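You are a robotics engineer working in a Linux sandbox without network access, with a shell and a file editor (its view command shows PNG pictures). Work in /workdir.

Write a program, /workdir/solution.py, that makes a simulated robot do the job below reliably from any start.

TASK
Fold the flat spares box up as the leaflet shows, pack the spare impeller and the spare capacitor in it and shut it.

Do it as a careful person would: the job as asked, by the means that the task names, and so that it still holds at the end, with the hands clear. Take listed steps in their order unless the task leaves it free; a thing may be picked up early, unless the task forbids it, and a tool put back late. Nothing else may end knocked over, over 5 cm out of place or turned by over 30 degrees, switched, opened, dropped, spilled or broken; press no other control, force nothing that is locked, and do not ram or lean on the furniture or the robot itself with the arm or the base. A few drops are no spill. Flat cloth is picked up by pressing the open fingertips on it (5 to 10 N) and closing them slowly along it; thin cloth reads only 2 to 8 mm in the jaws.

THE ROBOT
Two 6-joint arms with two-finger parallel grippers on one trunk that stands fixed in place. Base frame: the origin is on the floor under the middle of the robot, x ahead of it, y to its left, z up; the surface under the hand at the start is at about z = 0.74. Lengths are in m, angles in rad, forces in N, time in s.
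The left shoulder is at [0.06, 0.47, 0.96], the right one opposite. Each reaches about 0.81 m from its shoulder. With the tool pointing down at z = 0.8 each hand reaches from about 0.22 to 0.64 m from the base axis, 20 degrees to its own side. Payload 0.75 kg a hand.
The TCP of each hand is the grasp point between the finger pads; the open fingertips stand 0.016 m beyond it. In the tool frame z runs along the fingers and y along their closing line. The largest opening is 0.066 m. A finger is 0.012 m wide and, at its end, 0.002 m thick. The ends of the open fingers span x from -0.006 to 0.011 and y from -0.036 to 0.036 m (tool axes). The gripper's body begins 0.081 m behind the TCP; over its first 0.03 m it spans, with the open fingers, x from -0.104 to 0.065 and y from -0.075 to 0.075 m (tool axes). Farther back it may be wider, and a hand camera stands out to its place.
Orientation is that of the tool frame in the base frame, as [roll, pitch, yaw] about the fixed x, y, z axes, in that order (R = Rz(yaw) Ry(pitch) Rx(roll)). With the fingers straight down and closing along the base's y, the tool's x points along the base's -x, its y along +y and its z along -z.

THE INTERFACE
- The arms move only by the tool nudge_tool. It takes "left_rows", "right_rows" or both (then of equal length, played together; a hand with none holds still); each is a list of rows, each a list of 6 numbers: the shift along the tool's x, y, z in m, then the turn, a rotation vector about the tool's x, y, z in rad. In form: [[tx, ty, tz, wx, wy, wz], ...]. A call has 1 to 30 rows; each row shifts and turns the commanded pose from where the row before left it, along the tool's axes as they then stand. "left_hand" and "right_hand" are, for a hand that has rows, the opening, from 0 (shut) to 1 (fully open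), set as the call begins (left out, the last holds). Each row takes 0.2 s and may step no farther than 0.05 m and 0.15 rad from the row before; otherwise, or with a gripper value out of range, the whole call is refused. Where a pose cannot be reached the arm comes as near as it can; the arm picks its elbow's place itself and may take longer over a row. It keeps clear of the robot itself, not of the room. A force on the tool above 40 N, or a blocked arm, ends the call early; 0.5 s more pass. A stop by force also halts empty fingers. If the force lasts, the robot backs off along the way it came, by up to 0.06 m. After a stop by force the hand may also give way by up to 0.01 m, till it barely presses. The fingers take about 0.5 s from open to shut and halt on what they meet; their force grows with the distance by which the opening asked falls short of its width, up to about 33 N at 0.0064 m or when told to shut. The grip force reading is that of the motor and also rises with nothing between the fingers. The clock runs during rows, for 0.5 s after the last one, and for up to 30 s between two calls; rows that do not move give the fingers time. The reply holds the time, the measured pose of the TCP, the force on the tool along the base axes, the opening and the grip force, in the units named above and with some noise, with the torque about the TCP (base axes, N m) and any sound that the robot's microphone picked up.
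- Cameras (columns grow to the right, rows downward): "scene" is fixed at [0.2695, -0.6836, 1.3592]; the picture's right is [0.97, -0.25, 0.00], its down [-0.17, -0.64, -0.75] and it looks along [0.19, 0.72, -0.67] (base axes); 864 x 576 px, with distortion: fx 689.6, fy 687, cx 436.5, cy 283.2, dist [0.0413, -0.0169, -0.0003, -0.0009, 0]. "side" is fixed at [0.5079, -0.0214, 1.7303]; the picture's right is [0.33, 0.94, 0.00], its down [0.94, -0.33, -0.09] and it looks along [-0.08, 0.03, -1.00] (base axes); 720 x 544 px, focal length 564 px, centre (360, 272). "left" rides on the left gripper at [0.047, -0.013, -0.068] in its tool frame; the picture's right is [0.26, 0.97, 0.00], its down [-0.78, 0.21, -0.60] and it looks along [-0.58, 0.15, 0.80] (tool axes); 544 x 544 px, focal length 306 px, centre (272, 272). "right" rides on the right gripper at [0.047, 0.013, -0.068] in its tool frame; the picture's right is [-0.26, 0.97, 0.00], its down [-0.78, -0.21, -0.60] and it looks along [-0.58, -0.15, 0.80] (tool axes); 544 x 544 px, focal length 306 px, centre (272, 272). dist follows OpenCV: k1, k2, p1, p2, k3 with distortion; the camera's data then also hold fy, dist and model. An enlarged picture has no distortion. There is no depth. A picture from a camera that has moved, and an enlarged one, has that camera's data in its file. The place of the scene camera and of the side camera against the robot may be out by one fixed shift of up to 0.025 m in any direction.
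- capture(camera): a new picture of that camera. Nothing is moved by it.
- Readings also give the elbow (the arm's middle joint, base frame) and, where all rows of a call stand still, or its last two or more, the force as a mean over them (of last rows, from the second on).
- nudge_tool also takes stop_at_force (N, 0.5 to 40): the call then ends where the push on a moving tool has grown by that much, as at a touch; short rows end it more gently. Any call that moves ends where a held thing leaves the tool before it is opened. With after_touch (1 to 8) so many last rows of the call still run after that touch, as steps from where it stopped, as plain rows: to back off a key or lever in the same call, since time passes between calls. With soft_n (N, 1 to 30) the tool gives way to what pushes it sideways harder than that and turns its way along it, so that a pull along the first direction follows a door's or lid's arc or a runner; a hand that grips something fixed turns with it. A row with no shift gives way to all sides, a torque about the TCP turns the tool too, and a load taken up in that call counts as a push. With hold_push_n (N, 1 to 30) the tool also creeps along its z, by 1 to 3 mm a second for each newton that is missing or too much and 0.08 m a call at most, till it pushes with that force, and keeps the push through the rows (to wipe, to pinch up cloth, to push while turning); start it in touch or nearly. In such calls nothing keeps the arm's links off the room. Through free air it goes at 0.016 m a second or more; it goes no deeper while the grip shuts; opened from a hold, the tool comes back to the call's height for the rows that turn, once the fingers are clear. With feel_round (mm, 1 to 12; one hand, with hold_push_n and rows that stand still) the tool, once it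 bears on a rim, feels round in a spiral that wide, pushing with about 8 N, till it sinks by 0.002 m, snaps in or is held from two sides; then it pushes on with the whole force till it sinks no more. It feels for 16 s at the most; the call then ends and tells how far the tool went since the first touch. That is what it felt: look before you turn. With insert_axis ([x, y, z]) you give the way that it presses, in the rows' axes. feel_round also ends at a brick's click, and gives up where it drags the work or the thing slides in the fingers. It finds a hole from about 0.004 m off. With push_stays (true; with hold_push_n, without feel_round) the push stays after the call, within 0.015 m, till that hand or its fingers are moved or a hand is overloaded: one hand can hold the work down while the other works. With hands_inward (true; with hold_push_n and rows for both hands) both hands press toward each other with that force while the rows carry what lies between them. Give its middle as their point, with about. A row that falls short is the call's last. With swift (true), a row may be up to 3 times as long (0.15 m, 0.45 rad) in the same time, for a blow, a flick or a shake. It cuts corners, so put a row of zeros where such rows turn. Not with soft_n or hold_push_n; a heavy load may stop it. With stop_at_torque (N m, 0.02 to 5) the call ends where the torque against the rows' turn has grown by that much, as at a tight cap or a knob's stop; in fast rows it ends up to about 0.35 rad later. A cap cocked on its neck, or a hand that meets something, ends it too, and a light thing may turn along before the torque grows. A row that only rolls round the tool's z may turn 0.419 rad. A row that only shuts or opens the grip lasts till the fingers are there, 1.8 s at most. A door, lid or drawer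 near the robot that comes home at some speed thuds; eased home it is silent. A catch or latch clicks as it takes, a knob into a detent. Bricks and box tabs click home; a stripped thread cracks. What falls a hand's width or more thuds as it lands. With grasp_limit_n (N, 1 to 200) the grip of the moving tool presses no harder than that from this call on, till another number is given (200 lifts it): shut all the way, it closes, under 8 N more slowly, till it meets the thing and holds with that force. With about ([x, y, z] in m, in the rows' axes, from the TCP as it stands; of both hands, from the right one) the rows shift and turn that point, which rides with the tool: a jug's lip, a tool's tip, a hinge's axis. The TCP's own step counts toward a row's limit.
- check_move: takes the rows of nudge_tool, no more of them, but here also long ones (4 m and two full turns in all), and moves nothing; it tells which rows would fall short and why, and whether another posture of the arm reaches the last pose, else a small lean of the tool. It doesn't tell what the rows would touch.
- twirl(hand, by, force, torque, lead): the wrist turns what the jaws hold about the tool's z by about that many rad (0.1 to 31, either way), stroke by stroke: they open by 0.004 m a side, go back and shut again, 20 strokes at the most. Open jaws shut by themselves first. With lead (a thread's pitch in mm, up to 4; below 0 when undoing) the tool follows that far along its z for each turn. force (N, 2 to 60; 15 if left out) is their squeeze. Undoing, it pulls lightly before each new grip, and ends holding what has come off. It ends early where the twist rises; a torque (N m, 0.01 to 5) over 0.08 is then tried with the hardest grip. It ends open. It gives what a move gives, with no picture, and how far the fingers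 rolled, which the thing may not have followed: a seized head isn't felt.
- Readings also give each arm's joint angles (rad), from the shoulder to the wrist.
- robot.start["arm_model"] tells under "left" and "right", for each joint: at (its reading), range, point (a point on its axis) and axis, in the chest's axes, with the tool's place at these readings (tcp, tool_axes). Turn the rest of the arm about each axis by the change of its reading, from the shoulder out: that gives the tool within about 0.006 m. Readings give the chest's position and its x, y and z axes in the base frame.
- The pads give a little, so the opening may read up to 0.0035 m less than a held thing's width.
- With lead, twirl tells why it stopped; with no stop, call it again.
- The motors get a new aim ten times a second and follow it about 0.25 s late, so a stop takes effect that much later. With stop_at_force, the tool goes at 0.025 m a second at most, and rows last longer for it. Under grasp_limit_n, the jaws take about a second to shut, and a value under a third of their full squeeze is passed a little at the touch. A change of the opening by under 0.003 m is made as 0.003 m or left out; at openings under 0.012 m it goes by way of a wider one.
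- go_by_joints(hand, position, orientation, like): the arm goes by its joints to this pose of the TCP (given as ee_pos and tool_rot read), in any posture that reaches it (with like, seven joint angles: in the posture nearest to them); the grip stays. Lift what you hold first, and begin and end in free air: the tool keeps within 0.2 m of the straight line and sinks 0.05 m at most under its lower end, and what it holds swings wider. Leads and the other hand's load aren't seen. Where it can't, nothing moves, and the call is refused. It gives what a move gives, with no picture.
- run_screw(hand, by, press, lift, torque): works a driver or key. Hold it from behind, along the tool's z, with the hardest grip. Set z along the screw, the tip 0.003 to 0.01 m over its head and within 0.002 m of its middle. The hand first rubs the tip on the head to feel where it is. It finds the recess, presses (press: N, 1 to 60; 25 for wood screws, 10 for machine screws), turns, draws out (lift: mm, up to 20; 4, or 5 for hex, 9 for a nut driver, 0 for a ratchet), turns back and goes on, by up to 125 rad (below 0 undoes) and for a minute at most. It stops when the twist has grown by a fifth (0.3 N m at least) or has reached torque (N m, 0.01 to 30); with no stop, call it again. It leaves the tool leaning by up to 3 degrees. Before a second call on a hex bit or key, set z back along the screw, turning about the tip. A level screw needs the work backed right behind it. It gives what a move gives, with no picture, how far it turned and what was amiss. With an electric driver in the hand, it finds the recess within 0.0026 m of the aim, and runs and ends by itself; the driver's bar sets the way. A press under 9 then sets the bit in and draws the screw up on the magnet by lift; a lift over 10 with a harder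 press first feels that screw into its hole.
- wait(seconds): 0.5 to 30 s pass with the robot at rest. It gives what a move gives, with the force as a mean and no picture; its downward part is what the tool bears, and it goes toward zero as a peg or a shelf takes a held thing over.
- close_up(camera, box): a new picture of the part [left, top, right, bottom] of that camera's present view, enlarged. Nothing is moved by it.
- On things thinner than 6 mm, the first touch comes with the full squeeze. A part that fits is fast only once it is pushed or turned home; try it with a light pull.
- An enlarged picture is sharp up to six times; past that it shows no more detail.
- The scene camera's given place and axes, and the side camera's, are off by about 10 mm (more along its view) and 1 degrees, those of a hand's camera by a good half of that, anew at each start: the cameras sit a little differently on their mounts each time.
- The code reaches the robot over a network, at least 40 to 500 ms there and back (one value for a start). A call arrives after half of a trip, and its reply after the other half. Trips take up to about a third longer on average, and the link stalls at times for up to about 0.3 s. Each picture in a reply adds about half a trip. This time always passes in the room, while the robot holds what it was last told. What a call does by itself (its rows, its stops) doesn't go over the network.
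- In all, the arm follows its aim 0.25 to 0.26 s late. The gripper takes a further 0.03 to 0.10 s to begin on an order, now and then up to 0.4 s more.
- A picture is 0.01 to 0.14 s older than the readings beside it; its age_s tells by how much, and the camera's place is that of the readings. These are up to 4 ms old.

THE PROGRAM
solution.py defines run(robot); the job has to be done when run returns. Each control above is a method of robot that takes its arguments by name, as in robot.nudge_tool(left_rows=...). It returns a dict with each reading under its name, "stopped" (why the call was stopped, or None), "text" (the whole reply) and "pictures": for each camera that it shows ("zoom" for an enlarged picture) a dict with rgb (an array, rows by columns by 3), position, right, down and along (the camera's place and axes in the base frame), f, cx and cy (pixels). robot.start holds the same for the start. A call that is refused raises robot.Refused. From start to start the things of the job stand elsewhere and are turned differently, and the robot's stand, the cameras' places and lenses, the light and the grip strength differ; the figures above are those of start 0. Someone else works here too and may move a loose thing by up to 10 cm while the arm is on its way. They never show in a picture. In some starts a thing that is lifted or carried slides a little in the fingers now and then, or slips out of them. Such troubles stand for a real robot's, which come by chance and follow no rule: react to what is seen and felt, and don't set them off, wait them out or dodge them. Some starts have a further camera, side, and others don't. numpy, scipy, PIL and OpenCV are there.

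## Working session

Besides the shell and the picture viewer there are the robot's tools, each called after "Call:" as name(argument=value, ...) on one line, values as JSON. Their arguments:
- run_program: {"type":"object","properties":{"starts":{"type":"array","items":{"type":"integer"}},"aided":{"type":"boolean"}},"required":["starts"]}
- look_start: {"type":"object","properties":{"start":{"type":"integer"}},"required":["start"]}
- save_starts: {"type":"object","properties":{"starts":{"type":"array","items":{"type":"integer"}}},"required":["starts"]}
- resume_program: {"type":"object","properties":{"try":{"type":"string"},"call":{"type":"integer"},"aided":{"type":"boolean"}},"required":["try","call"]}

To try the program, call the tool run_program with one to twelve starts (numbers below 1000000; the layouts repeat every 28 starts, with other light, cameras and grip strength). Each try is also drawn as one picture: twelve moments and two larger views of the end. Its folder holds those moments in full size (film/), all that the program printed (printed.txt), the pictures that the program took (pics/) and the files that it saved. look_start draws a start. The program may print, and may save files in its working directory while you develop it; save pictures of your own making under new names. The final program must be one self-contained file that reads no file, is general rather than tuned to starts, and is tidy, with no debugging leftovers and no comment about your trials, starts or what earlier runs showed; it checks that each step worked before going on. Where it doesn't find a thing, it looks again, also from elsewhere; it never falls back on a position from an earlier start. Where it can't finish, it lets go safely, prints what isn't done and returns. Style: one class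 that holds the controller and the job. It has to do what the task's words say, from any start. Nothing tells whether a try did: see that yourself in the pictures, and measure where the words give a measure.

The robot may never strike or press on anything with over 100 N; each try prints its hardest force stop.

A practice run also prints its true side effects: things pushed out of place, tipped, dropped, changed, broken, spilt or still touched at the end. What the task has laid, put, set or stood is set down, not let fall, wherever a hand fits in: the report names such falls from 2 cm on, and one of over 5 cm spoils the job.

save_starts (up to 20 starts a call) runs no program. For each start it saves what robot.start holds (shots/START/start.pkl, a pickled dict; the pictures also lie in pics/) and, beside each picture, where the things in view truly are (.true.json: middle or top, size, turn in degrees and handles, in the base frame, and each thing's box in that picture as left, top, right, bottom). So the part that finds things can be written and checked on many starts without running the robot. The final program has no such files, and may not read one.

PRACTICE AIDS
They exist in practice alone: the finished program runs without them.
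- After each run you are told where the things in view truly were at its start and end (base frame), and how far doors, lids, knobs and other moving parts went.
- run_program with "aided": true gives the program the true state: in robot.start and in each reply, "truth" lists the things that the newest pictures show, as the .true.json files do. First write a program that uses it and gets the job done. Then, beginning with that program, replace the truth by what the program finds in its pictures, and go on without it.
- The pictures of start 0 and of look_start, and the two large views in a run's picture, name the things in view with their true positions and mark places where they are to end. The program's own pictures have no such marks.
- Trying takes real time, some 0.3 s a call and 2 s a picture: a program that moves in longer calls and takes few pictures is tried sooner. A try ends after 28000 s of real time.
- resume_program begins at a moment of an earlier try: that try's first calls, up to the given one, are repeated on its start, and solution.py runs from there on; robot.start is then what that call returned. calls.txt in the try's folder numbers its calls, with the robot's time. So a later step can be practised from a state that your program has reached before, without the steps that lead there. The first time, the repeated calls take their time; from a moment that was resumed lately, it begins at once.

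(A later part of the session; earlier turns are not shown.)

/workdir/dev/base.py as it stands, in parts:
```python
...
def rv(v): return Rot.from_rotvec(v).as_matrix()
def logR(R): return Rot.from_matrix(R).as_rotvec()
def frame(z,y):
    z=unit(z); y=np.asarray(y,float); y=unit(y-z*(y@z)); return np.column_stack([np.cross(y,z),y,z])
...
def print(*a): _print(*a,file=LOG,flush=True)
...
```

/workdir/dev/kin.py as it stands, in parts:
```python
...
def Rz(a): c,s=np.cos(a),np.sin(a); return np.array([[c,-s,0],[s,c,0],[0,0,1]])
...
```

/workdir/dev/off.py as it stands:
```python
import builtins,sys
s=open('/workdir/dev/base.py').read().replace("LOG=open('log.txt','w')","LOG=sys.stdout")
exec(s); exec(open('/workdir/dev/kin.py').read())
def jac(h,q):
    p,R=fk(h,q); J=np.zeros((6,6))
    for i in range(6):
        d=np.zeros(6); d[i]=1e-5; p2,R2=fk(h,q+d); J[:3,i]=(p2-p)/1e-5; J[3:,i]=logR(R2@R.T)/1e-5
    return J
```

View /workdir/tmp/m.png

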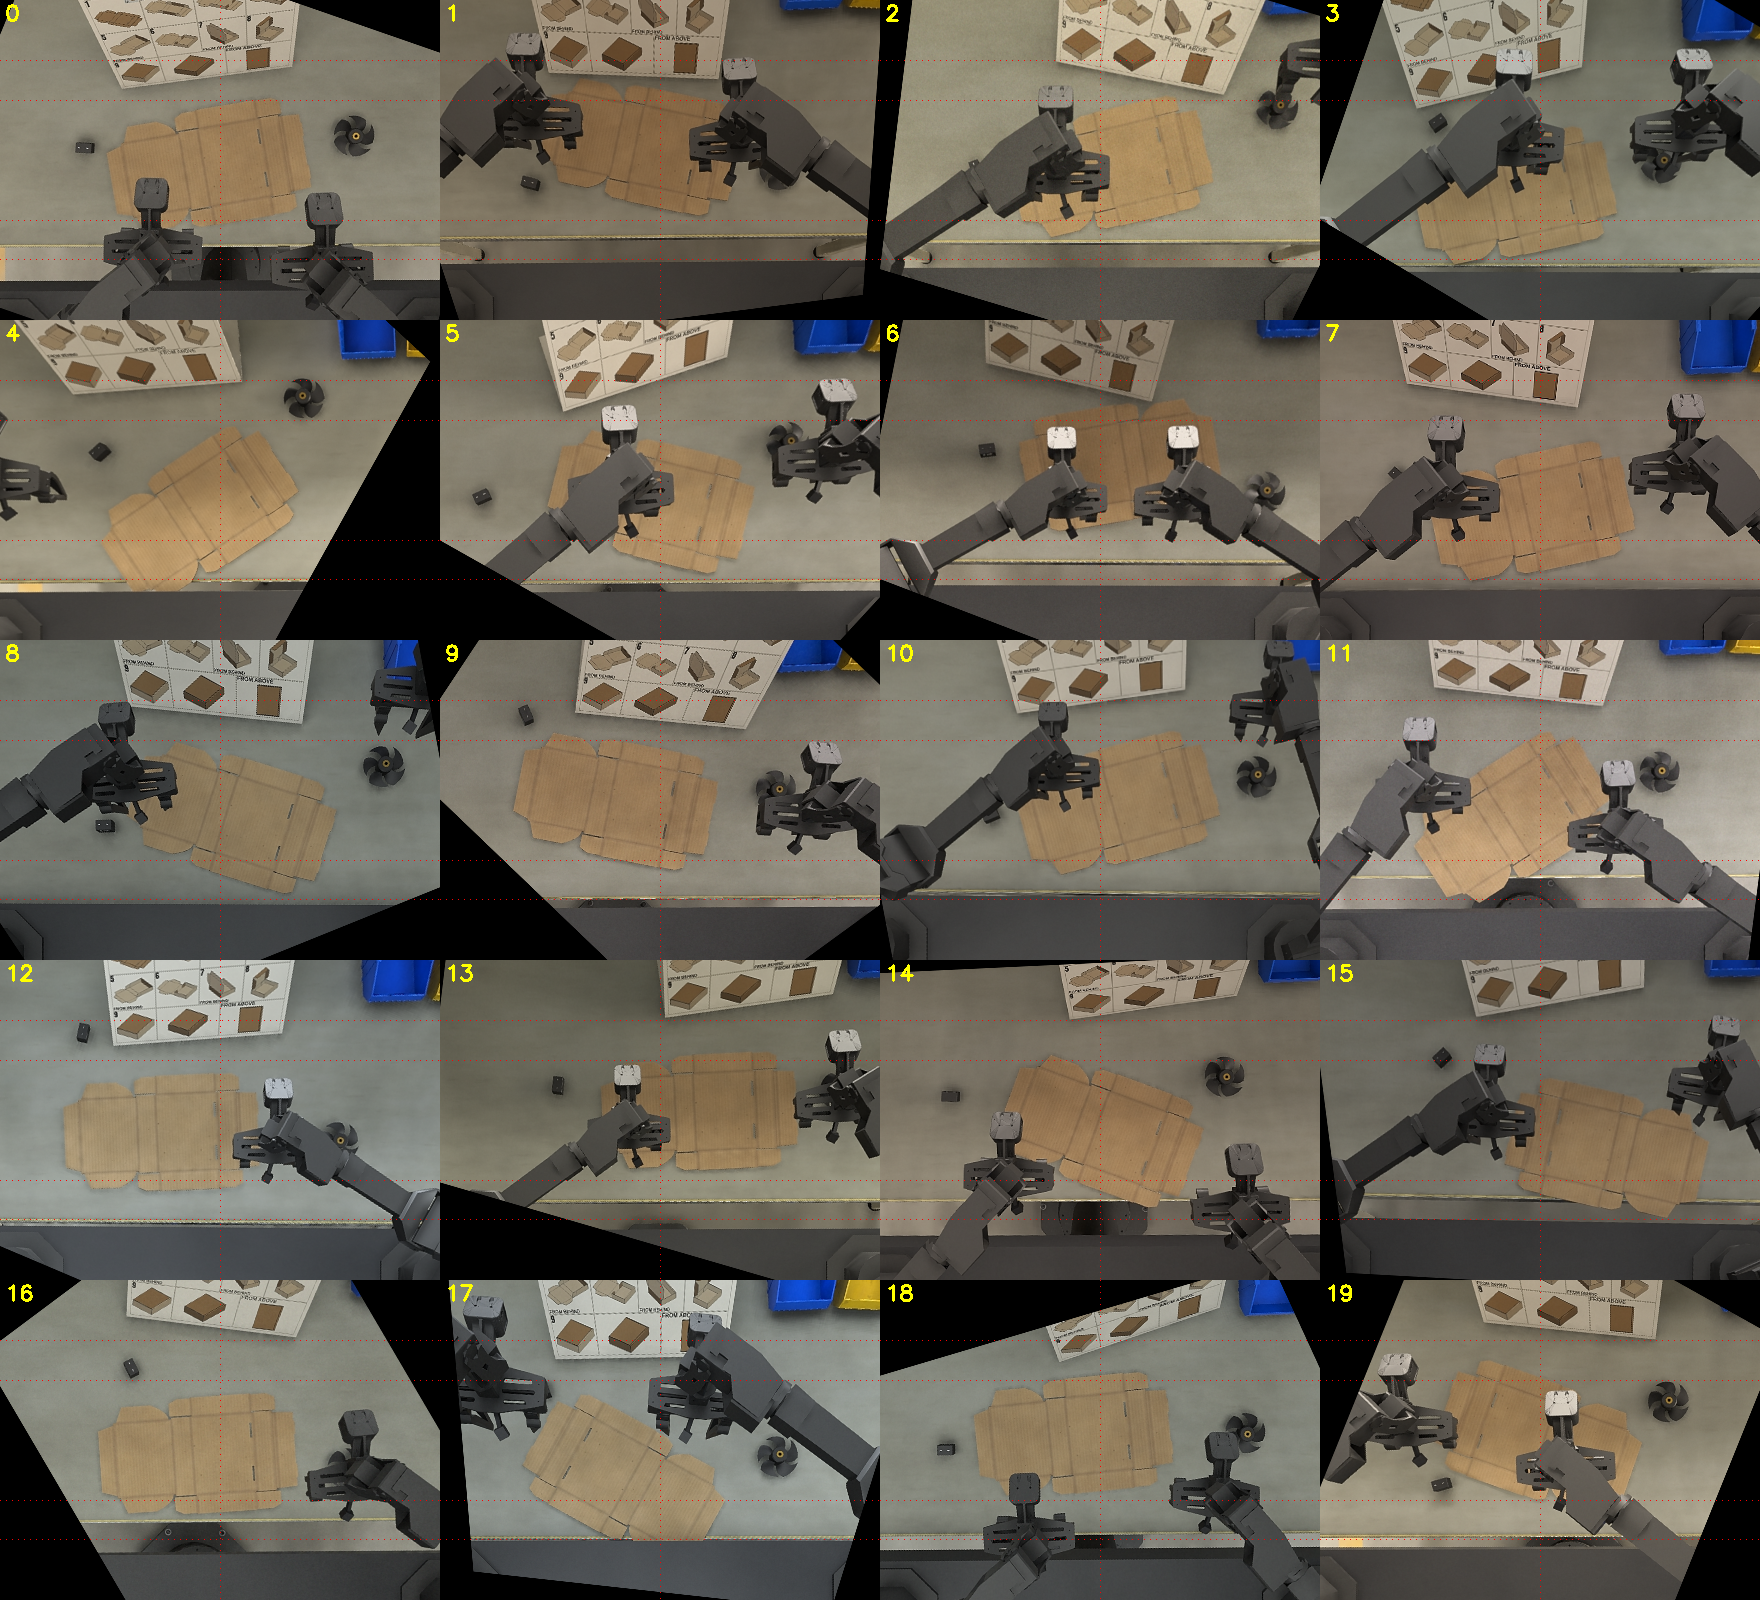

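```bash
cd /workdir/dev; cat > vis.py <<'E'
import cv2
TH=0.0029
HALF=[(0,-175.6),(37,-175.6),(38,-178.5),(69.5,-178.5),(70.6,-175.6),(90.8,-175.6),(94,-130.4),(94,-123.7),(98,-123.7),None,
      (100.4,-123.7),(100.4,-132.8),(132.5,-132.8),(142.3,-113.6),(142.3,-73.3),(144,-73.3),(144,73.3),(142.3,73.3),(142.3,109),(132.3,127.8),(100.4,127.8),(100.4,75),None,
      (96.7,75),(96.7,123.4),None,(92.8,130.5),(98,132),(109,141.5),(121,155.5),(131.4,172),(131.4,244),(92.8,259.5),(92.8,266.5),(87.2,266.5),(76.2,305),(0,305)]
def outline():
    segs=[]
    for a,b in zip(HALF,HALF[1:]):
        if a and b: segs+=[(a,b),((-b[0],b[1]),(-a[0],a[1]))]
    for s in (1,-1):
        x0,x1=sorted((35.3*s,72.5*s)); c=[(x0,-72.6),(x0,-67.7),(x1,-67.7),(x1,-72.6)]
        segs+=[(c[i],c[(i+1)%4]) for i in range(4)]
    P=[];T=[]
    for a,b in segs:
        a,b=np.array(a)/1000,np.array(b)/1000; L=np.linalg.norm(b-a)
        if L<0.004: continue
        n=max(1,int(L/0.005))
        for i in range(n): P.append([*(a+(b-a)*(i+.5)/n),TH]); T.append([*((b-a)/L),0])
    return np.array(P),np.array(T)
OP,OT=outline(); ON=np.c_[OT[:,1],-OT[:,0],0*OT[:,0]]
def camR(c): 
    R=np.column_stack([c['right'],c['down'],c['along']]); u,_,v=np.linalg.svd(R); return u@v
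def proj(c,Pc):
    z=np.maximum(Pc[...,2],1e-3); a,b=Pc[...,0]/z,Pc[...,1]/z
    if 'dist' in c:
        k1,k2,p1,p2,k3=c['dist']; r=np.minimum(a*a+b*b,1.5); g=1+k1*r+k2*r*r+k3*r**3
        a,b=a*g+2*p1*a*b+p2*(r+2*a*a),b*g+p1*(r+2*b*b)+2*p2*a*b
    return np.stack([c['cx']-.5+c['f']*a,c['cy']-.5+c.get('fy',c['f'])*b],-1)
def samp(img,uv):
    sh=uv.shape[:-1]; m=uv.reshape(-1,2).astype('f4'); n=len(m); w=1024; m=np.vstack([m,np.zeros((-n%w,2),'f4')]).reshape(-1,w,2)
    o=cv2.remap(img,m[...,0],m[...,1],cv2.INTER_LINEAR,borderMode=cv2.BORDER_CONSTANT,borderValue=0)
    return o.reshape(-1,*img.shape[2:])[:n].reshape(sh+img.shape[2:])
def brown(rgb):
    f=cv2.GaussianBlur(rgb.astype('f4'),(0,0),0.7); s=f.sum(2)+30
    return (f[...,0]-f[...,2])/s,s/3
def fit_flat(c,R,t,sig=(0.08,0.015)):
    """R,t: box frame to camera frame. returns refined R,t and quality"""
    ch,lum=brown(c['rgb']); R0,t0=R.copy(),t.copy()
    hi=np.percentile(ch,95); known=(lum>0.45*np.median(lum[ch>0.8*hi])).astype('f4')
    red=ch*lum; red/=np.median(red[ch>0.8*hi])
    valid=cv2.morphologyEx(known,cv2.MORPH_CLOSE,np.ones((13,13),'u1')); valid=cv2.erode(valid,np.ones((5,5),'u1'),borderValue=0)
    # coarse: shift and turn in the table plane
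    best=(-1e9,)
    soft=np.clip(red,0,1)
    for a in np.radians(np.arange(-9,9.1,1.5)):
        g=np.arange(-0.045,0.046,0.003); d=np.stack(np.meshgrid(g,g,[0.]),-1).reshape(-1,1,3)
        P=OP[::3]@Rz(a).T+d; N=ON[::3]@Rz(a).T*0.005
        ui,uo=proj(c,(P-N)@R.T+t),proj(c,(P+N)@R.T+t)
        sc=((samp(soft,ui)-samp(soft,uo))*samp(valid,ui)*samp(valid,uo)).sum(1); k=np.argmax(sc)
        if sc[k]>best[0]: best=(sc[k],a,d[k,0])
    R,t=R@Rz(best[1]),t+R@best[2]
    for rng in (16,12,8,5,3,3,2):
        Pc=OP@R.T+t; uv=proj(c,Pc); n=proj(c,Pc+OT@R.T*1e-4)-uv; n=np.c_[-n[:,1],n[:,0]]; n/=np.linalg.norm(n,axis=1,keepdims=True)+1e-12
        n*=np.sign(((proj(c,Pc+ON@R.T*1e-4)-uv)*n).sum(1))[:,None]
        k=np.arange(-rng-1,rng+1.1,0.5); S=uv[:,None]+k[None,:,None]*n[:,None]
        v=samp(red,S); g=v[:,:-4]-v[:,4:]; kk=k[2:-2]; ok=(samp(valid,S).min(1)>0.5)&(Pc[:,2]>0.03)
        i=np.argmax(g*np.exp(-0.5*(kk/rng)**2*0.6),1); gm=g[np.arange(len(i)),i]
        w=np.clip(g-0.6*gm[:,None],0,None)*(np.abs(kk-kk[i][:,None])<2); off=(w*kk).sum(1)/(w.sum(1)+1e-9)
        seen=ok.sum(); ok&=gm>0.15
        if ok.sum()<20: return R,t,dict(n=0,share=0,rms=9)
        tgt=uv+off[:,None]*n
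        for it in range(4):
            def res(R,t): return ((proj(c,OP[ok]@R.T+t)-tgt[ok])*n[ok]).sum(1)
            r=res(R,t); J=np.stack([(res(rv(e[:3])@R,rv(e[:3])@t+e[3:])-r)/1e-5 for e in np.eye(6)*1e-5],1)
            w=1/(1+(r/(0.25*rng))**2); dR=R@R0.T; pr=np.r_[logR(dR),t-dR@t0]; Wp=np.diag(np.repeat(sig,3)**-2.)*(0.25*rng)**2*4
            d=-np.linalg.solve(J.T@(J*w[:,None])+Wp,J.T@(w*r)+Wp@pr); R,t=rv(d[:3])@R,rv(d[:3])@t+d[3:]
    good=np.abs(r)<1.2
    return R,t,dict(n=int(good.sum()),share=round(good.sum()/seen,2),rms=round(float(np.sqrt(np.mean(r[good]**2))),2))
def overlay(c,R,t,P=OP):
    im=np.ascontiguousarray(c['rgb']).copy(); Pc=P@R.T+t
    for u in proj(c,Pc[Pc[:,2]>0.02]):
        if np.abs(u).max()<3000: cv2.circle(im,(int(round(u[0])),int(round(u[1]))),1,(255,0,0),-1)
    return im
E
cat >> off.py <<'E'
exec(open('/workdir/dev/vis.py').read())
E
cd ../runs/009_start0; python3 - <<'E'
exec(open('/workdir/dev/off.py').read())
import glob,time
o=np.array([0.456,-0.031,0.74]);B=Rz(np.radians(9.7)); ims=[]
for f in sorted(glob.glob('c_*.pkl')):
    c,p,rot=pickle.load(open(f,'rb')); Rc=camR(c); t0=time.time()
    R,t,q=fit_flat(c,Rc.T@B,Rc.T@(o-c['position']))
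    Rt=B@R.T; pt=o-Rt@t; D=Rt@Rc.T; Rtool=Rot.from_euler('xyz',rot).as_matrix()
    tip=np.array(p)+Rtool@[0,0,0.016]; tipt=pt+D@(tip-c['position'])
    print(f[2:-4].ljust(16),'cam',np.round((pt-c['position'])*1000,1),'tip',np.round((tipt-tip)*1000,1),'rot',np.round(np.degrees(logR(D)),1),q)
    ims.append(overlay(c,R,t))
print(time.time()-t0)
Image.fromarray(np.hstack([ims[0],ims[12]])).save('/workdir/tmp/m.png')
E
```

```text
left_0_0_-0.05   cam [-7.3  8.4 -2.8] tip [-8.6  8.1 -3.6] rot [ 0.8  0.3 -1.4] {'n': 192, 'share': np.float64(0.83), 'rms': 0.47}
left_0_0_0.05    cam [-5.2 11.1 -1.5] tip [-6.9 11.1 -2.7] rot [ 0.9  0.6 -1.3] {'n': 174, 'share': np.float64(0.81), 'rms': 0.33}
left_0_1_-0.05   cam [-6.7  8.7 -3.9] tip [-8.   8.5 -4.8] rot [ 0.9  0.1 -1.4] {'n': 204, 'share': np.float64(0.82), 'rms': 0.4}
left_0_1_0.05    cam [-6.5  8.9 -3. ] tip [-7.8  8.7 -3.9] rot [ 0.9  0.2 -1.4] {'n': 189, 'share': np.float64(0.81), 'rms': 0.39}
left_0_2_-0.05   cam [-6.   9.7 -3.1] tip [-7.4  9.6 -4.2] rot [ 1.   0.3 -1.3] {'n': 207, 'share': np.float64(0.82), 'rms': 0.34}
left_0_2_0.05    cam [-6.4  9.1 -3.1] tip [-7.7  9.  -4. ] rot [ 0.9  0.2 -1.4] {'n': 201, 'share': np.float64(0.83), 'rms': 0.39}
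left_0_3_-0.05   cam [-5.9 10.  -3.3] tip [-7.3 10.  -4.4] rot [ 1.1  0.3 -1.3] {'n': 209, 'share': np.float64(0.82), 'rms': 0.43}
left_0_3_0.05    cam [-6.2  9.6 -1.8] tip [-7.8  9.2 -2.8] rot [ 0.8  0.5 -1.4] {'n': 192, 'share': np.float64(0.82), 'rms': 0.31}
left_0_4_-0.05   cam [-5.8  9.8 -3.2] tip [-7.1  9.7 -4.5] rot [ 1.   0.3 -1.2] {'n': 208, 'share': np.float64(0.85), 'rms': 0.36}
left_0_4_0.05    cam [-6.7  8.9 -2.2] tip [-8.2  8.7 -3.1] rot [ 0.8  0.3 -1.4] {'n': 209, 'share': np.float64(0.81), 'rms': 0.36}
left_0_5_-0.05   cam [-5.9 10.2 -2.8] tip [-7.4 10.1 -3.8] rot [ 0.9  0.3 -1.3] {'n': 188, 'share': np.float64(0.78), 'rms': 0.41}
left_0_5_0.05    cam [-7.1  8.4 -2.9] tip [-8.4  8.2 -3.9] rot [ 1.   0.3 -1.3] {'n': 199, 'share': np.float64(0.84), 'rms': 0.42}
right_0_0_-0.05  cam [ 1.9 -6.9 -0.3] tip [-0.5 -5.7 -1.7] rot [0.3 1.6 0.8] {'n': 165, 'share': np.float64(0.88), 'rms': 0.38}
right_0_0_0.05   cam [ 2.9 -7.1  0.1] tip [ 0.2 -6.2 -1.5] rot [0.1 1.8 0.8] {'n': 198, 'share': np.float64(0.88), 'rms': 0.4}
right_0_1_-0.05  cam [ 2.3 -6.9 -0.5] tip [-0.3 -5.9 -2. ] rot [0.2 1.7 0.8] {'n': 198, 'share': np.float64(0.91), 'rms': 0.41}
right_0_1_0.05   cam [ 2.3 -6.6 -0.3] tip [-0.2 -5.7 -1.7] rot [0.2 1.7 0.7] {'n': 190, 'share': np.float64(0.9), 'rms': 0.39}
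right_0_2_-0.05  cam [ 2.6 -7.1 -0.3] tip [ 0.2 -6.  -1.8] rot [0.2 1.6 0.8] {'n': 186, 'share': np.float64(0.91), 'rms': 0.41}
right_0_2_0.05   cam [ 2.2 -6.8  0. ] tip [-0.3 -5.9 -1.4] rot [0.2 1.7 0.7] {'n': 199, 'share': np.float64(0.85), 'rms': 0.36}
right_0_3_-0.05  cam [ 2.  -7.  -0.6] tip [-0.4 -6.3 -2.2] rot [0.  1.7 0.6] {'n': 181, 'share': np.float64(0.89), 'rms': 0.39}
right_0_3_0.05   cam [ 2.8 -6.6  0.4] tip [ 0.1 -5.2 -0.8] rot [0.4 1.7 0.9] {'n': 195, 'share': np.float64(0.89), 'rms': 0.42}
right_0_4_-0.05  cam [ 3.1 -7.2 -0.7] tip [ 0.9 -6.4 -2.2] rot [0.1 1.6 0.7] {'n': 174, 'share': np.float64(0.9), 'rms': 0.42}
right_0_4_0.05   cam [ 2.2 -6.4  0.4] tip [-0.8 -5.2 -1.1] rot [0.4 1.9 0.8] {'n': 223, 'share': np.float64(0.9), 'rms': 0.4}
right_0_5_-0.05  cam [ 2.6 -7.  -0.2] tip [ 0.1 -6.1 -1.6] rot [0.2 1.6 0.8] {'n': 203, 'share': np.float64(0.87), 'rms': 0.37}
right_0_5_0.05   cam [ 2.3 -6.7 -0.1] tip [-0.2 -5.7 -1.6] rot [0.3 1.7 0.8] {'n': 177, 'share': np.float64(0.88), 'rms': 0.42}
0.21506595611572266
```

View /workdir/tmp/m.png

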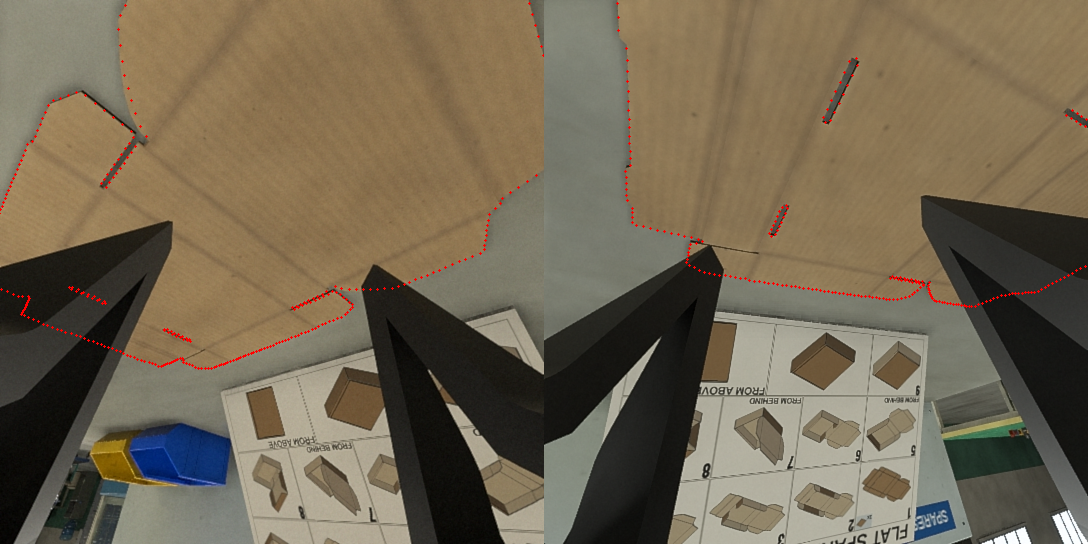

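```bash
cd /workdir; ls; ls dev; wc -l dev/*; cat dev/base.py dev/kin.py dev/ctl.py
```

```text
dev
pics
runs
shots
solution.py
start0
tmp
base.py
ctl.py
e1.py
e2.py
e3.py
e4.py
e5.py
kin.py
last.sh
mk.sh
mont.py
off.py
vis.py
   96 dev/base.py
   96 dev/ctl.py
   21 dev/e1.py
   22 dev/e2.py
   29 dev/e3.py
   19 dev/e4.py
   14 dev/e5.py
   26 dev/kin.py
    2 dev/last.sh
    2 dev/mk.sh
   11 dev/mont.py
    9 dev/off.py
   73 dev/vis.py
  420 total
import numpy as np, pickle
from PIL import Image
from scipy.spatial.transform import Rotation as Rot
np.set_printoptions(precision=4,suppress=True,linewidth=200)
def unit(v): v=np.asarray(v,float); return v/np.linalg.norm(v)
def rv(v): return Rot.from_rotvec(v).as_matrix()
def logR(R): return Rot.from_matrix(R).as_rotvec()
def frame(z,y):
    z=unit(z); y=np.asarray(y,float); y=unit(y-z*(y@z)); return np.column_stack([np.cross(y,z),y,z])
DOWN=frame([0,0,-1],[0,1,0])
H=('left','right')
LOG=open('log.txt','w')
_print=print
def print(*a): _print(*a,file=LOG,flush=True)
DATA=[]
class X:
    def __init__(s,robot):
        s.r=robot; s.last=robot.start; s.truth={}; s.n=0
        s.cmd={h:s.pose(h) for h in H}; s.note(robot.start)
    def note(s,r):
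        if 'left_ee_pos' in r: s.last=r
        for t in r.get('truth',[]) or []: s.truth[t['name'].replace('flat spares box','').strip()]=t
        return r
    def pose(s,h):
        return np.array(s.last[h+'_ee_pos'],float),Rot.from_euler('xyz',s.last[h+'_tool_rot']).as_matrix()
    def rows(s,h,path,n):
        p,R=s.cmd[h]; out=[]
        for q,Q in path:
            out.append(list(map(float,np.r_[R.T@(q-p),logR(R.T@Q)]))); p,R=q,Q
        return out
    def line(s,h,p1,R1,n):
        p,R=s.cmd[h]; w=logR(R.T@R1)
        return [(p+(p1-p)*k/n,R@rv(w*k/n)) for k in range(1,n+1)]
    def play(s,paths,grip={},tag='',**kw):
        n=max(len(v) for v in paths.values())
        for a in range(0,n,30):
            args=dict(kw)
            for h,v in paths.items():
                v=v+[v[-1]]*(n-len(v)); v=v[a:a+30]
                args[h+'_rows']=s.rows(h,v,n); s.cmd[h]=v[-1]
                if h in grip: args[h+'_hand']=grip[h]
            r=s.note(s.r.nudge_tool(**args))
            if r['stopped']:
                print('STOP',r['stopped'][:110])
                for h in paths: s.cmd[h]=s.pose(h)
                break
        s.show(paths,tag)
        return r
    def show(s,hs,tag=''):
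        r=s.last
        DATA.append(({k:v for k,v in r.items() if k not in('pictures','text')},dict(s.cmd),tag)); pickle.dump(DATA,open('data.pkl','wb'))
        for h in hs:
            p,R=s.pose(h); q,Q=s.cmd[h]
            print(f"{r['clock']:.1f} {tag} {h[0]} p",np.round(p*1000,1),'e',np.round((p-q)*1000,1),'er',np.round(np.degrees(logR(R@Q.T)),1),'F',r[h+'_force'],'g',r[h+'_finger_gap'],r[h+'_finger_force'],'q',np.round(r[h+'_joint angles'],2)[[0,1,3,4,5,6]])
        ex=[l for l in r['text'].split('\n') if not l.startswith(('left_','right_','left joints','right joints','chest','clock','stops so','stopped in'))]
        if ex: print('   TEXT',ex)
    def go(s,grip={},step=0.03,turn=0.12,tag='',hold=0,kw={},**goals):
        n=1
        for h,(p1,R1) in goals.items():
            p,R=s.cmd[h]
            n=max(n,int(np.ceil(np.linalg.norm(p1-p)/step)),int(np.ceil(np.linalg.norm(logR(R.T@R1))/turn)))
        paths={h:s.line(h,np.array(p1,float),R1,n) for h,(p1,R1) in goals.items()}
        for h in paths: paths[h]+=[paths[h][-1]]*hold
        return s.play(paths,grip,tag,**kw)
    def snap(s,cam,name=None):
        r=s.note(s.r.capture(camera=cam)); p=r['pictures'][cam]
        if name: Image.fromarray(p['rgb']).save(name+'.png')
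        return p
    def zoom(s,cam,P,half,name=None):
        c=s.r.start['pictures'].get(cam) or s.snap(cam)
        d=np.array(P)-c['position']; z=d@c['along']
        u=c['cx']+c['f']*(d@c['right'])/z; v=c['cy']+c['f']*(d@c['down'])/z; k=c['f']*half/z
        Hh,W=c['rgb'].shape[:2]
        box=[int(max(0,u-k*W/Hh)),int(max(0,v-k)),int(min(W,u+k*W/Hh)),int(min(Hh,v+k))]
        r=s.note(s.r.close_up(camera=cam,box=box)); p=r['pictures']['zoom']
        if name:
            Image.fromarray(p['rgb']).save(name+'.png'); pickle.dump({k:v for k,v in p.items() if k!='rgb'},open(name+'.pkl','wb'))
        return p
    def angles(s):
        return {k:v['now'] for k,v in s.truth.items() if 'now' in v and abs(v['now'])>0.4}
def boxframe(x):
    t=x.truth['']; a=np.radians(t['yaw']); o=np.array(t['centre'],float); o[2]=0.74
    return o,rv([0,0,a])
def tipoff(gap,side): return np.array([0,side*(gap/2+0.001),0.016])
def tilted(az,tilt,roll=0.0):
    """tool z leans toward azimuth az by tilt from straight down; roll 0: tool y horizontal, tool x toward the back"""
    a=np.radians(az); t=np.radians(tilt)
    z=np.array([np.cos(a)*np.sin(t),np.sin(a)*np.sin(t),-np.cos(t)])
    return frame(z,[-np.sin(a),np.cos(a),0])@rv([0,0,np.radians(roll)])

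def touch(x,h,depth=0.03,f=5,d=(0,0,-1)):
    p,R=x.cmd[h]
    r=x.go(**{h:(p+np.array(d)*depth,R)},step=0.003,kw={'stop_at_force':f},tag='touch')
    return x.pose(h)[0]
def st(x,tag=''):
    t=x.truth['']; print('     ',tag,x.angles(),t['centre'],t['yaw'],t['tilt'])
L1,A1,L2,L3=np.hypot(0.3,0.06),np.arctan2(0.06,0.3),0.3,0.2
QLO=np.array([-3.054,-1.815,0.035,-3.054,-1.833,-3.054]); QHI=np.array([3.054,1.222,3.107,3.054,2.199,3.054])
MIR=np.diag([1.,-1,1])
def Rz(a): c,s=np.cos(a),np.sin(a); return np.array([[c,-s,0],[s,c,0],[0,0,1]])
def Ry(a): c,s=np.cos(a),np.sin(a); return np.array([[c,0,s],[0,1,0],[-s,0,c]])
def Rx(a): c,s=np.cos(a),np.sin(a); return np.array([[1,0,0],[0,c,-s],[0,s,c]])
SH=np.array([0.06,-0.47,0.96])
def fk(h,q,full=False):
    e=SH+Rz(q[0])@Ry(q[1]+A1)@[0,0,L1]; F=Rz(q[0])@Ry(q[1]+q[2]); w=e+F@[0,0,L2]
    R=F@Rz(q[3])@Ry(q[4])@Rz(q[5]); p=w+R@[0,0,L3]
    if h=='left': p,R,e,w=MIR@p,MIR@R@MIR,MIR@e,MIR@w
    return (p,R,e,w) if full else (p,R)
def ik(h,p,R,flip=False):
    if h=='left': p,R=MIR@p,MIR@R@MIR
    w=p-R[:,2]*L3-SH; d=np.linalg.norm(w)
    if d>L1+L2-1e-4: return None
    q1=np.arctan2(w[1],w[0]); a=np.arctan2(np.hypot(w[0],w[1]),w[2])
    up=a-np.arccos((L1*L1+d*d-L2*L2)/(2*L1*d)); fo=a+np.arccos((L2*L2+d*d-L1*L1)/(2*L2*d))
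    M=(Rz(q1)@Ry(fo)).T@R; s=-1 if flip else 1
    q5=s*np.arccos(np.clip(M[2,2],-1,1)); q4=np.arctan2(s*M[1,2],s*M[0,2]); q6=np.arctan2(s*M[2,1],-s*M[2,0])
    return np.array([q1,up-A1,fo-up+A1,q4,q5,q6])
def joints(x,h): return np.array(x.last[h+'_joint angles'])[[0,1,3,4,5,6]]
def jgo(x,h,p,R,flip=False,tag='j'):
    q=ik(h,p,R,flip)
    r=x.note(x.r.go_by_joints(hand=h,position=list(map(float,p)),orientation=list(map(float,Rot.from_matrix(R).as_euler('xyz'))),like=list(map(float,np.insert(q,2,0)))))
    x.cmd[h]=(p,R); x.show([h],tag)
PLAY=np.array([0.004,0.018,0.007,0.006,0.007,0.009]); SAG=np.array([0,0.005,0,0.004,0.003,0])
KP=np.array([60.,230,227,12,45,10])
def jac(h,q):
    p,R=fk(h,q); J=np.zeros((6,6))
    for i in range(6):
        d=np.zeros(6); d[i]=1e-5; p2,R2=fk(h,q+d); J[:3,i]=(p2-p)/1e-5; J[3:,i]=logR(R2@R.T)/1e-5
    return J
def ikn(h,p,R,near):
    best=None
    for f in (False,True):
        q=ik(h,p,R,f)
        if q is None: raise RuntimeError(f'out of reach {h} {p}')
        for j in (3,5): q[j]+=2*np.pi*np.round((near[j]-q[j])/(2*np.pi))
        if best is None or np.abs(q-near).sum()<np.abs(best-near).sum(): best=q
    return best
class C(X):
    """tip: point held in the tool frame; aim: wished joints; force: wished push in base axes"""
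    def __init__(s,robot):
        super().__init__(robot)
        s.q={h:ikn(h,*s.cmd[h],joints(s,h)) for h in H}; s.way={h:np.zeros(6) for h in H}
        s.tip={h:np.array([0,0,0.016]) for h in H}; s.force={h:np.zeros(3) for h in H}
        for h in H: s.sync(h)
    def aim(s,h):
        p,R=fk(h,s.q[h]); return p+R@s.tip[h],R
    def at(s,h):
        p,R=s.pose(h); return p+R@s.tip[h]
    def follow(s,qs,force={},grip={},tag='',**kw):
        paths={}
        for h,Q in qs.items():
            out=[]; f0=s.force[h]; f1=np.array(force.get(h,f0),float)
            for k,q in enumerate(Q):
                s.way[h]=np.clip(s.way[h]+(q-s.q[h])/0.002,-1,1); s.q[h]=q
                f=f0+(f1-f0)*(k+1)/len(Q)
                qc=q+s.way[h]*PLAY-SAG+(jac(h,q)[:3].T@f)/KP
                if np.any(qc<QLO) or np.any(qc>QHI): print('LIMIT',h,qc)
                out.append(fk(h,qc))
            s.force[h]=f1; paths[h]=out
        n=max(len(v) for v in paths.values())
        for h in paths: paths[h]+=[paths[h][-1]]*(n-len(paths[h]))
        # split rows that are too long
        cur={h:s.cmd[h] for h in paths}; out={h:[] for h in paths}
        for k in range(n):
            m=max(max(np.linalg.norm(paths[h][k][0]-cur[h][0])/0.048,np.linalg.norm(logR(cur[h][1].T@paths[h][k][1]))/0.145) for h in paths); m=max(1,int(np.ceil(m)))
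            for h in paths:
                (p,R),(p1,R1)=cur[h],paths[h][k]; w=logR(R.T@R1)
                out[h]+=[(p+(p1-p)*i/m,R@rv(w*i/m)) for i in range(1,m+1)]; cur[h]=paths[h][k]
        r=s.play(out,grip,tag,**kw)
        if r['stopped']:
            for h in qs: s.q[h]=ikn(h,*s.pose(h),joints(s,h)); s.way[h]=np.zeros(6); s.force[h]=np.zeros(3)
        if 'out of reach' in r['text']: raise SystemExit('short')
        return r
    def sync(s,h,lift=0.0):
        p,R=s.pose(h); p=p+[0,0,lift]
        s.note(s.r.go_by_joints(hand=h,position=list(map(float,p)),orientation=list(map(float,Rot.from_matrix(R).as_euler('xyz'))),like=list(map(float,s.last[h+'_joint angles']))))
        s.cmd[h]=(p,R); s.q[h]=ikn(h,p,R,joints(s,h)); s.way[h]=np.zeros(6); s.force[h]=np.zeros(3); s.show([h],'sync')
    def show(s,hs,tag=''):
        r=s.last
        DATA.append(({k:v for k,v in r.items() if k not in('pictures','text')},dict(s.cmd),tag,dict(s.q))); pickle.dump(DATA,open('data.pkl','wb'))
        for h in hs:
            p=s.at(h); q,Q=s.aim(h); loc=getattr(s,'loc',None)
            a,e=(p,p-q) if loc is None else (loc[1].T@(p-loc[0]),loc[1].T@(p-q))
            print(f"{r['clock']:.0f} {tag} {h[0]}",np.round(a*1000,1),'e',np.round(e*1000,1),'F',np.round(r[h+'_force']).astype(int),'g',round(r[h+'_finger_gap']*1000,1),'q',np.round(r[h+'_joint angles'],2)[[0,1,3,4,5,6]])
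        ex=[l for l in r['text'].split('\n') if not l.startswith(('left_','right_','left joints','right joints','chest','clock','stops so','stopped in'))]
        if ex: print('   TEXT',ex)
    def mv(s,step=0.02,turn=0.1,hold=0,force={},grip={},tag='',kw={},**goals):
        """goals: hand=(point,R) or a list of these"""
        goals={h:(g if isinstance(g,list) else [g]) for h,g in goals.items()}
        qs={h:[] for h in goals}; cur={h:s.aim(h) for h in goals}; near=dict(s.q)
        for k in range(max(len(g) for g in goals.values())):
            nxt={h:g[min(k,len(g)-1)] for h,g in goals.items()}
            nxt={h:(np.array(p,float),cur[h][1] if R is None else R) for h,(p,R) in nxt.items()}
            n=max(max(1,int(np.ceil(np.linalg.norm(nxt[h][0]-cur[h][0])/step)),int(np.ceil(np.linalg.norm(logR(cur[h][1].T@nxt[h][1]))/turn))) for h in goals)
            for h in goals:
                (p,R),(p1,R1)=cur[h],nxt[h]; w=logR(R.T@R1)
                for i in range(1,n+1):
                    Q=R@rv(w*i/n); near[h]=ikn(h,p+(p1-p)*i/n-Q@s.tip[h],Q,near[h]); qs[h].append(near[h])
            cur=nxt
        for h in qs: qs[h]+=[qs[h][-1]]*hold
        return s.follow(qs,force,grip,tag,**kw)
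    def jmv(s,grip={},tag='j',flip={},**goals):
        q1={h:ik(h,p-R@s.tip[h],R,flip.get(h,False)) for h,(p,R) in goals.items()}
        n=int(max(np.max(np.abs(q1[h]-s.q[h])/[0.06,0.06,0.08,0.12,0.12,0.14]) for h in goals))+1
        return s.follow({h:[s.q[h]+(q1[h]-s.q[h])*i/n for i in range(1,n+1)] for h in goals},{h:np.zeros(3) for h in goals},grip,tag)
    def land(s,hs,depth=0.006):
        """lower till the tips stall; aims are put at the touch height"""
        todo=list(hs)
        for i in range(6):
            s.mv(step=0.004,tag='land',**{h:(np.r_[s.aim(h)[0][:2],min(s.aim(h)[0][2]-0.004,0.742)],None) for h in todo})
            for h in list(todo):
                if s.at(h)[2]-s.aim(h)[0][2]>0.004:
                    todo.remove(h)
            if not todo: break
        return {h:s.at(h)[2] for h in hs}
    def setz(s,h,z,f):
        """put the aim back at the touch height without unloading the joints"""
        p,R=s.aim(h); s.q[h]=ikn(h,np.r_[p[:2],z]-R@s.tip[h],R,s.q[h]); s.force[h]=np.array([0,0,-f],float)
```

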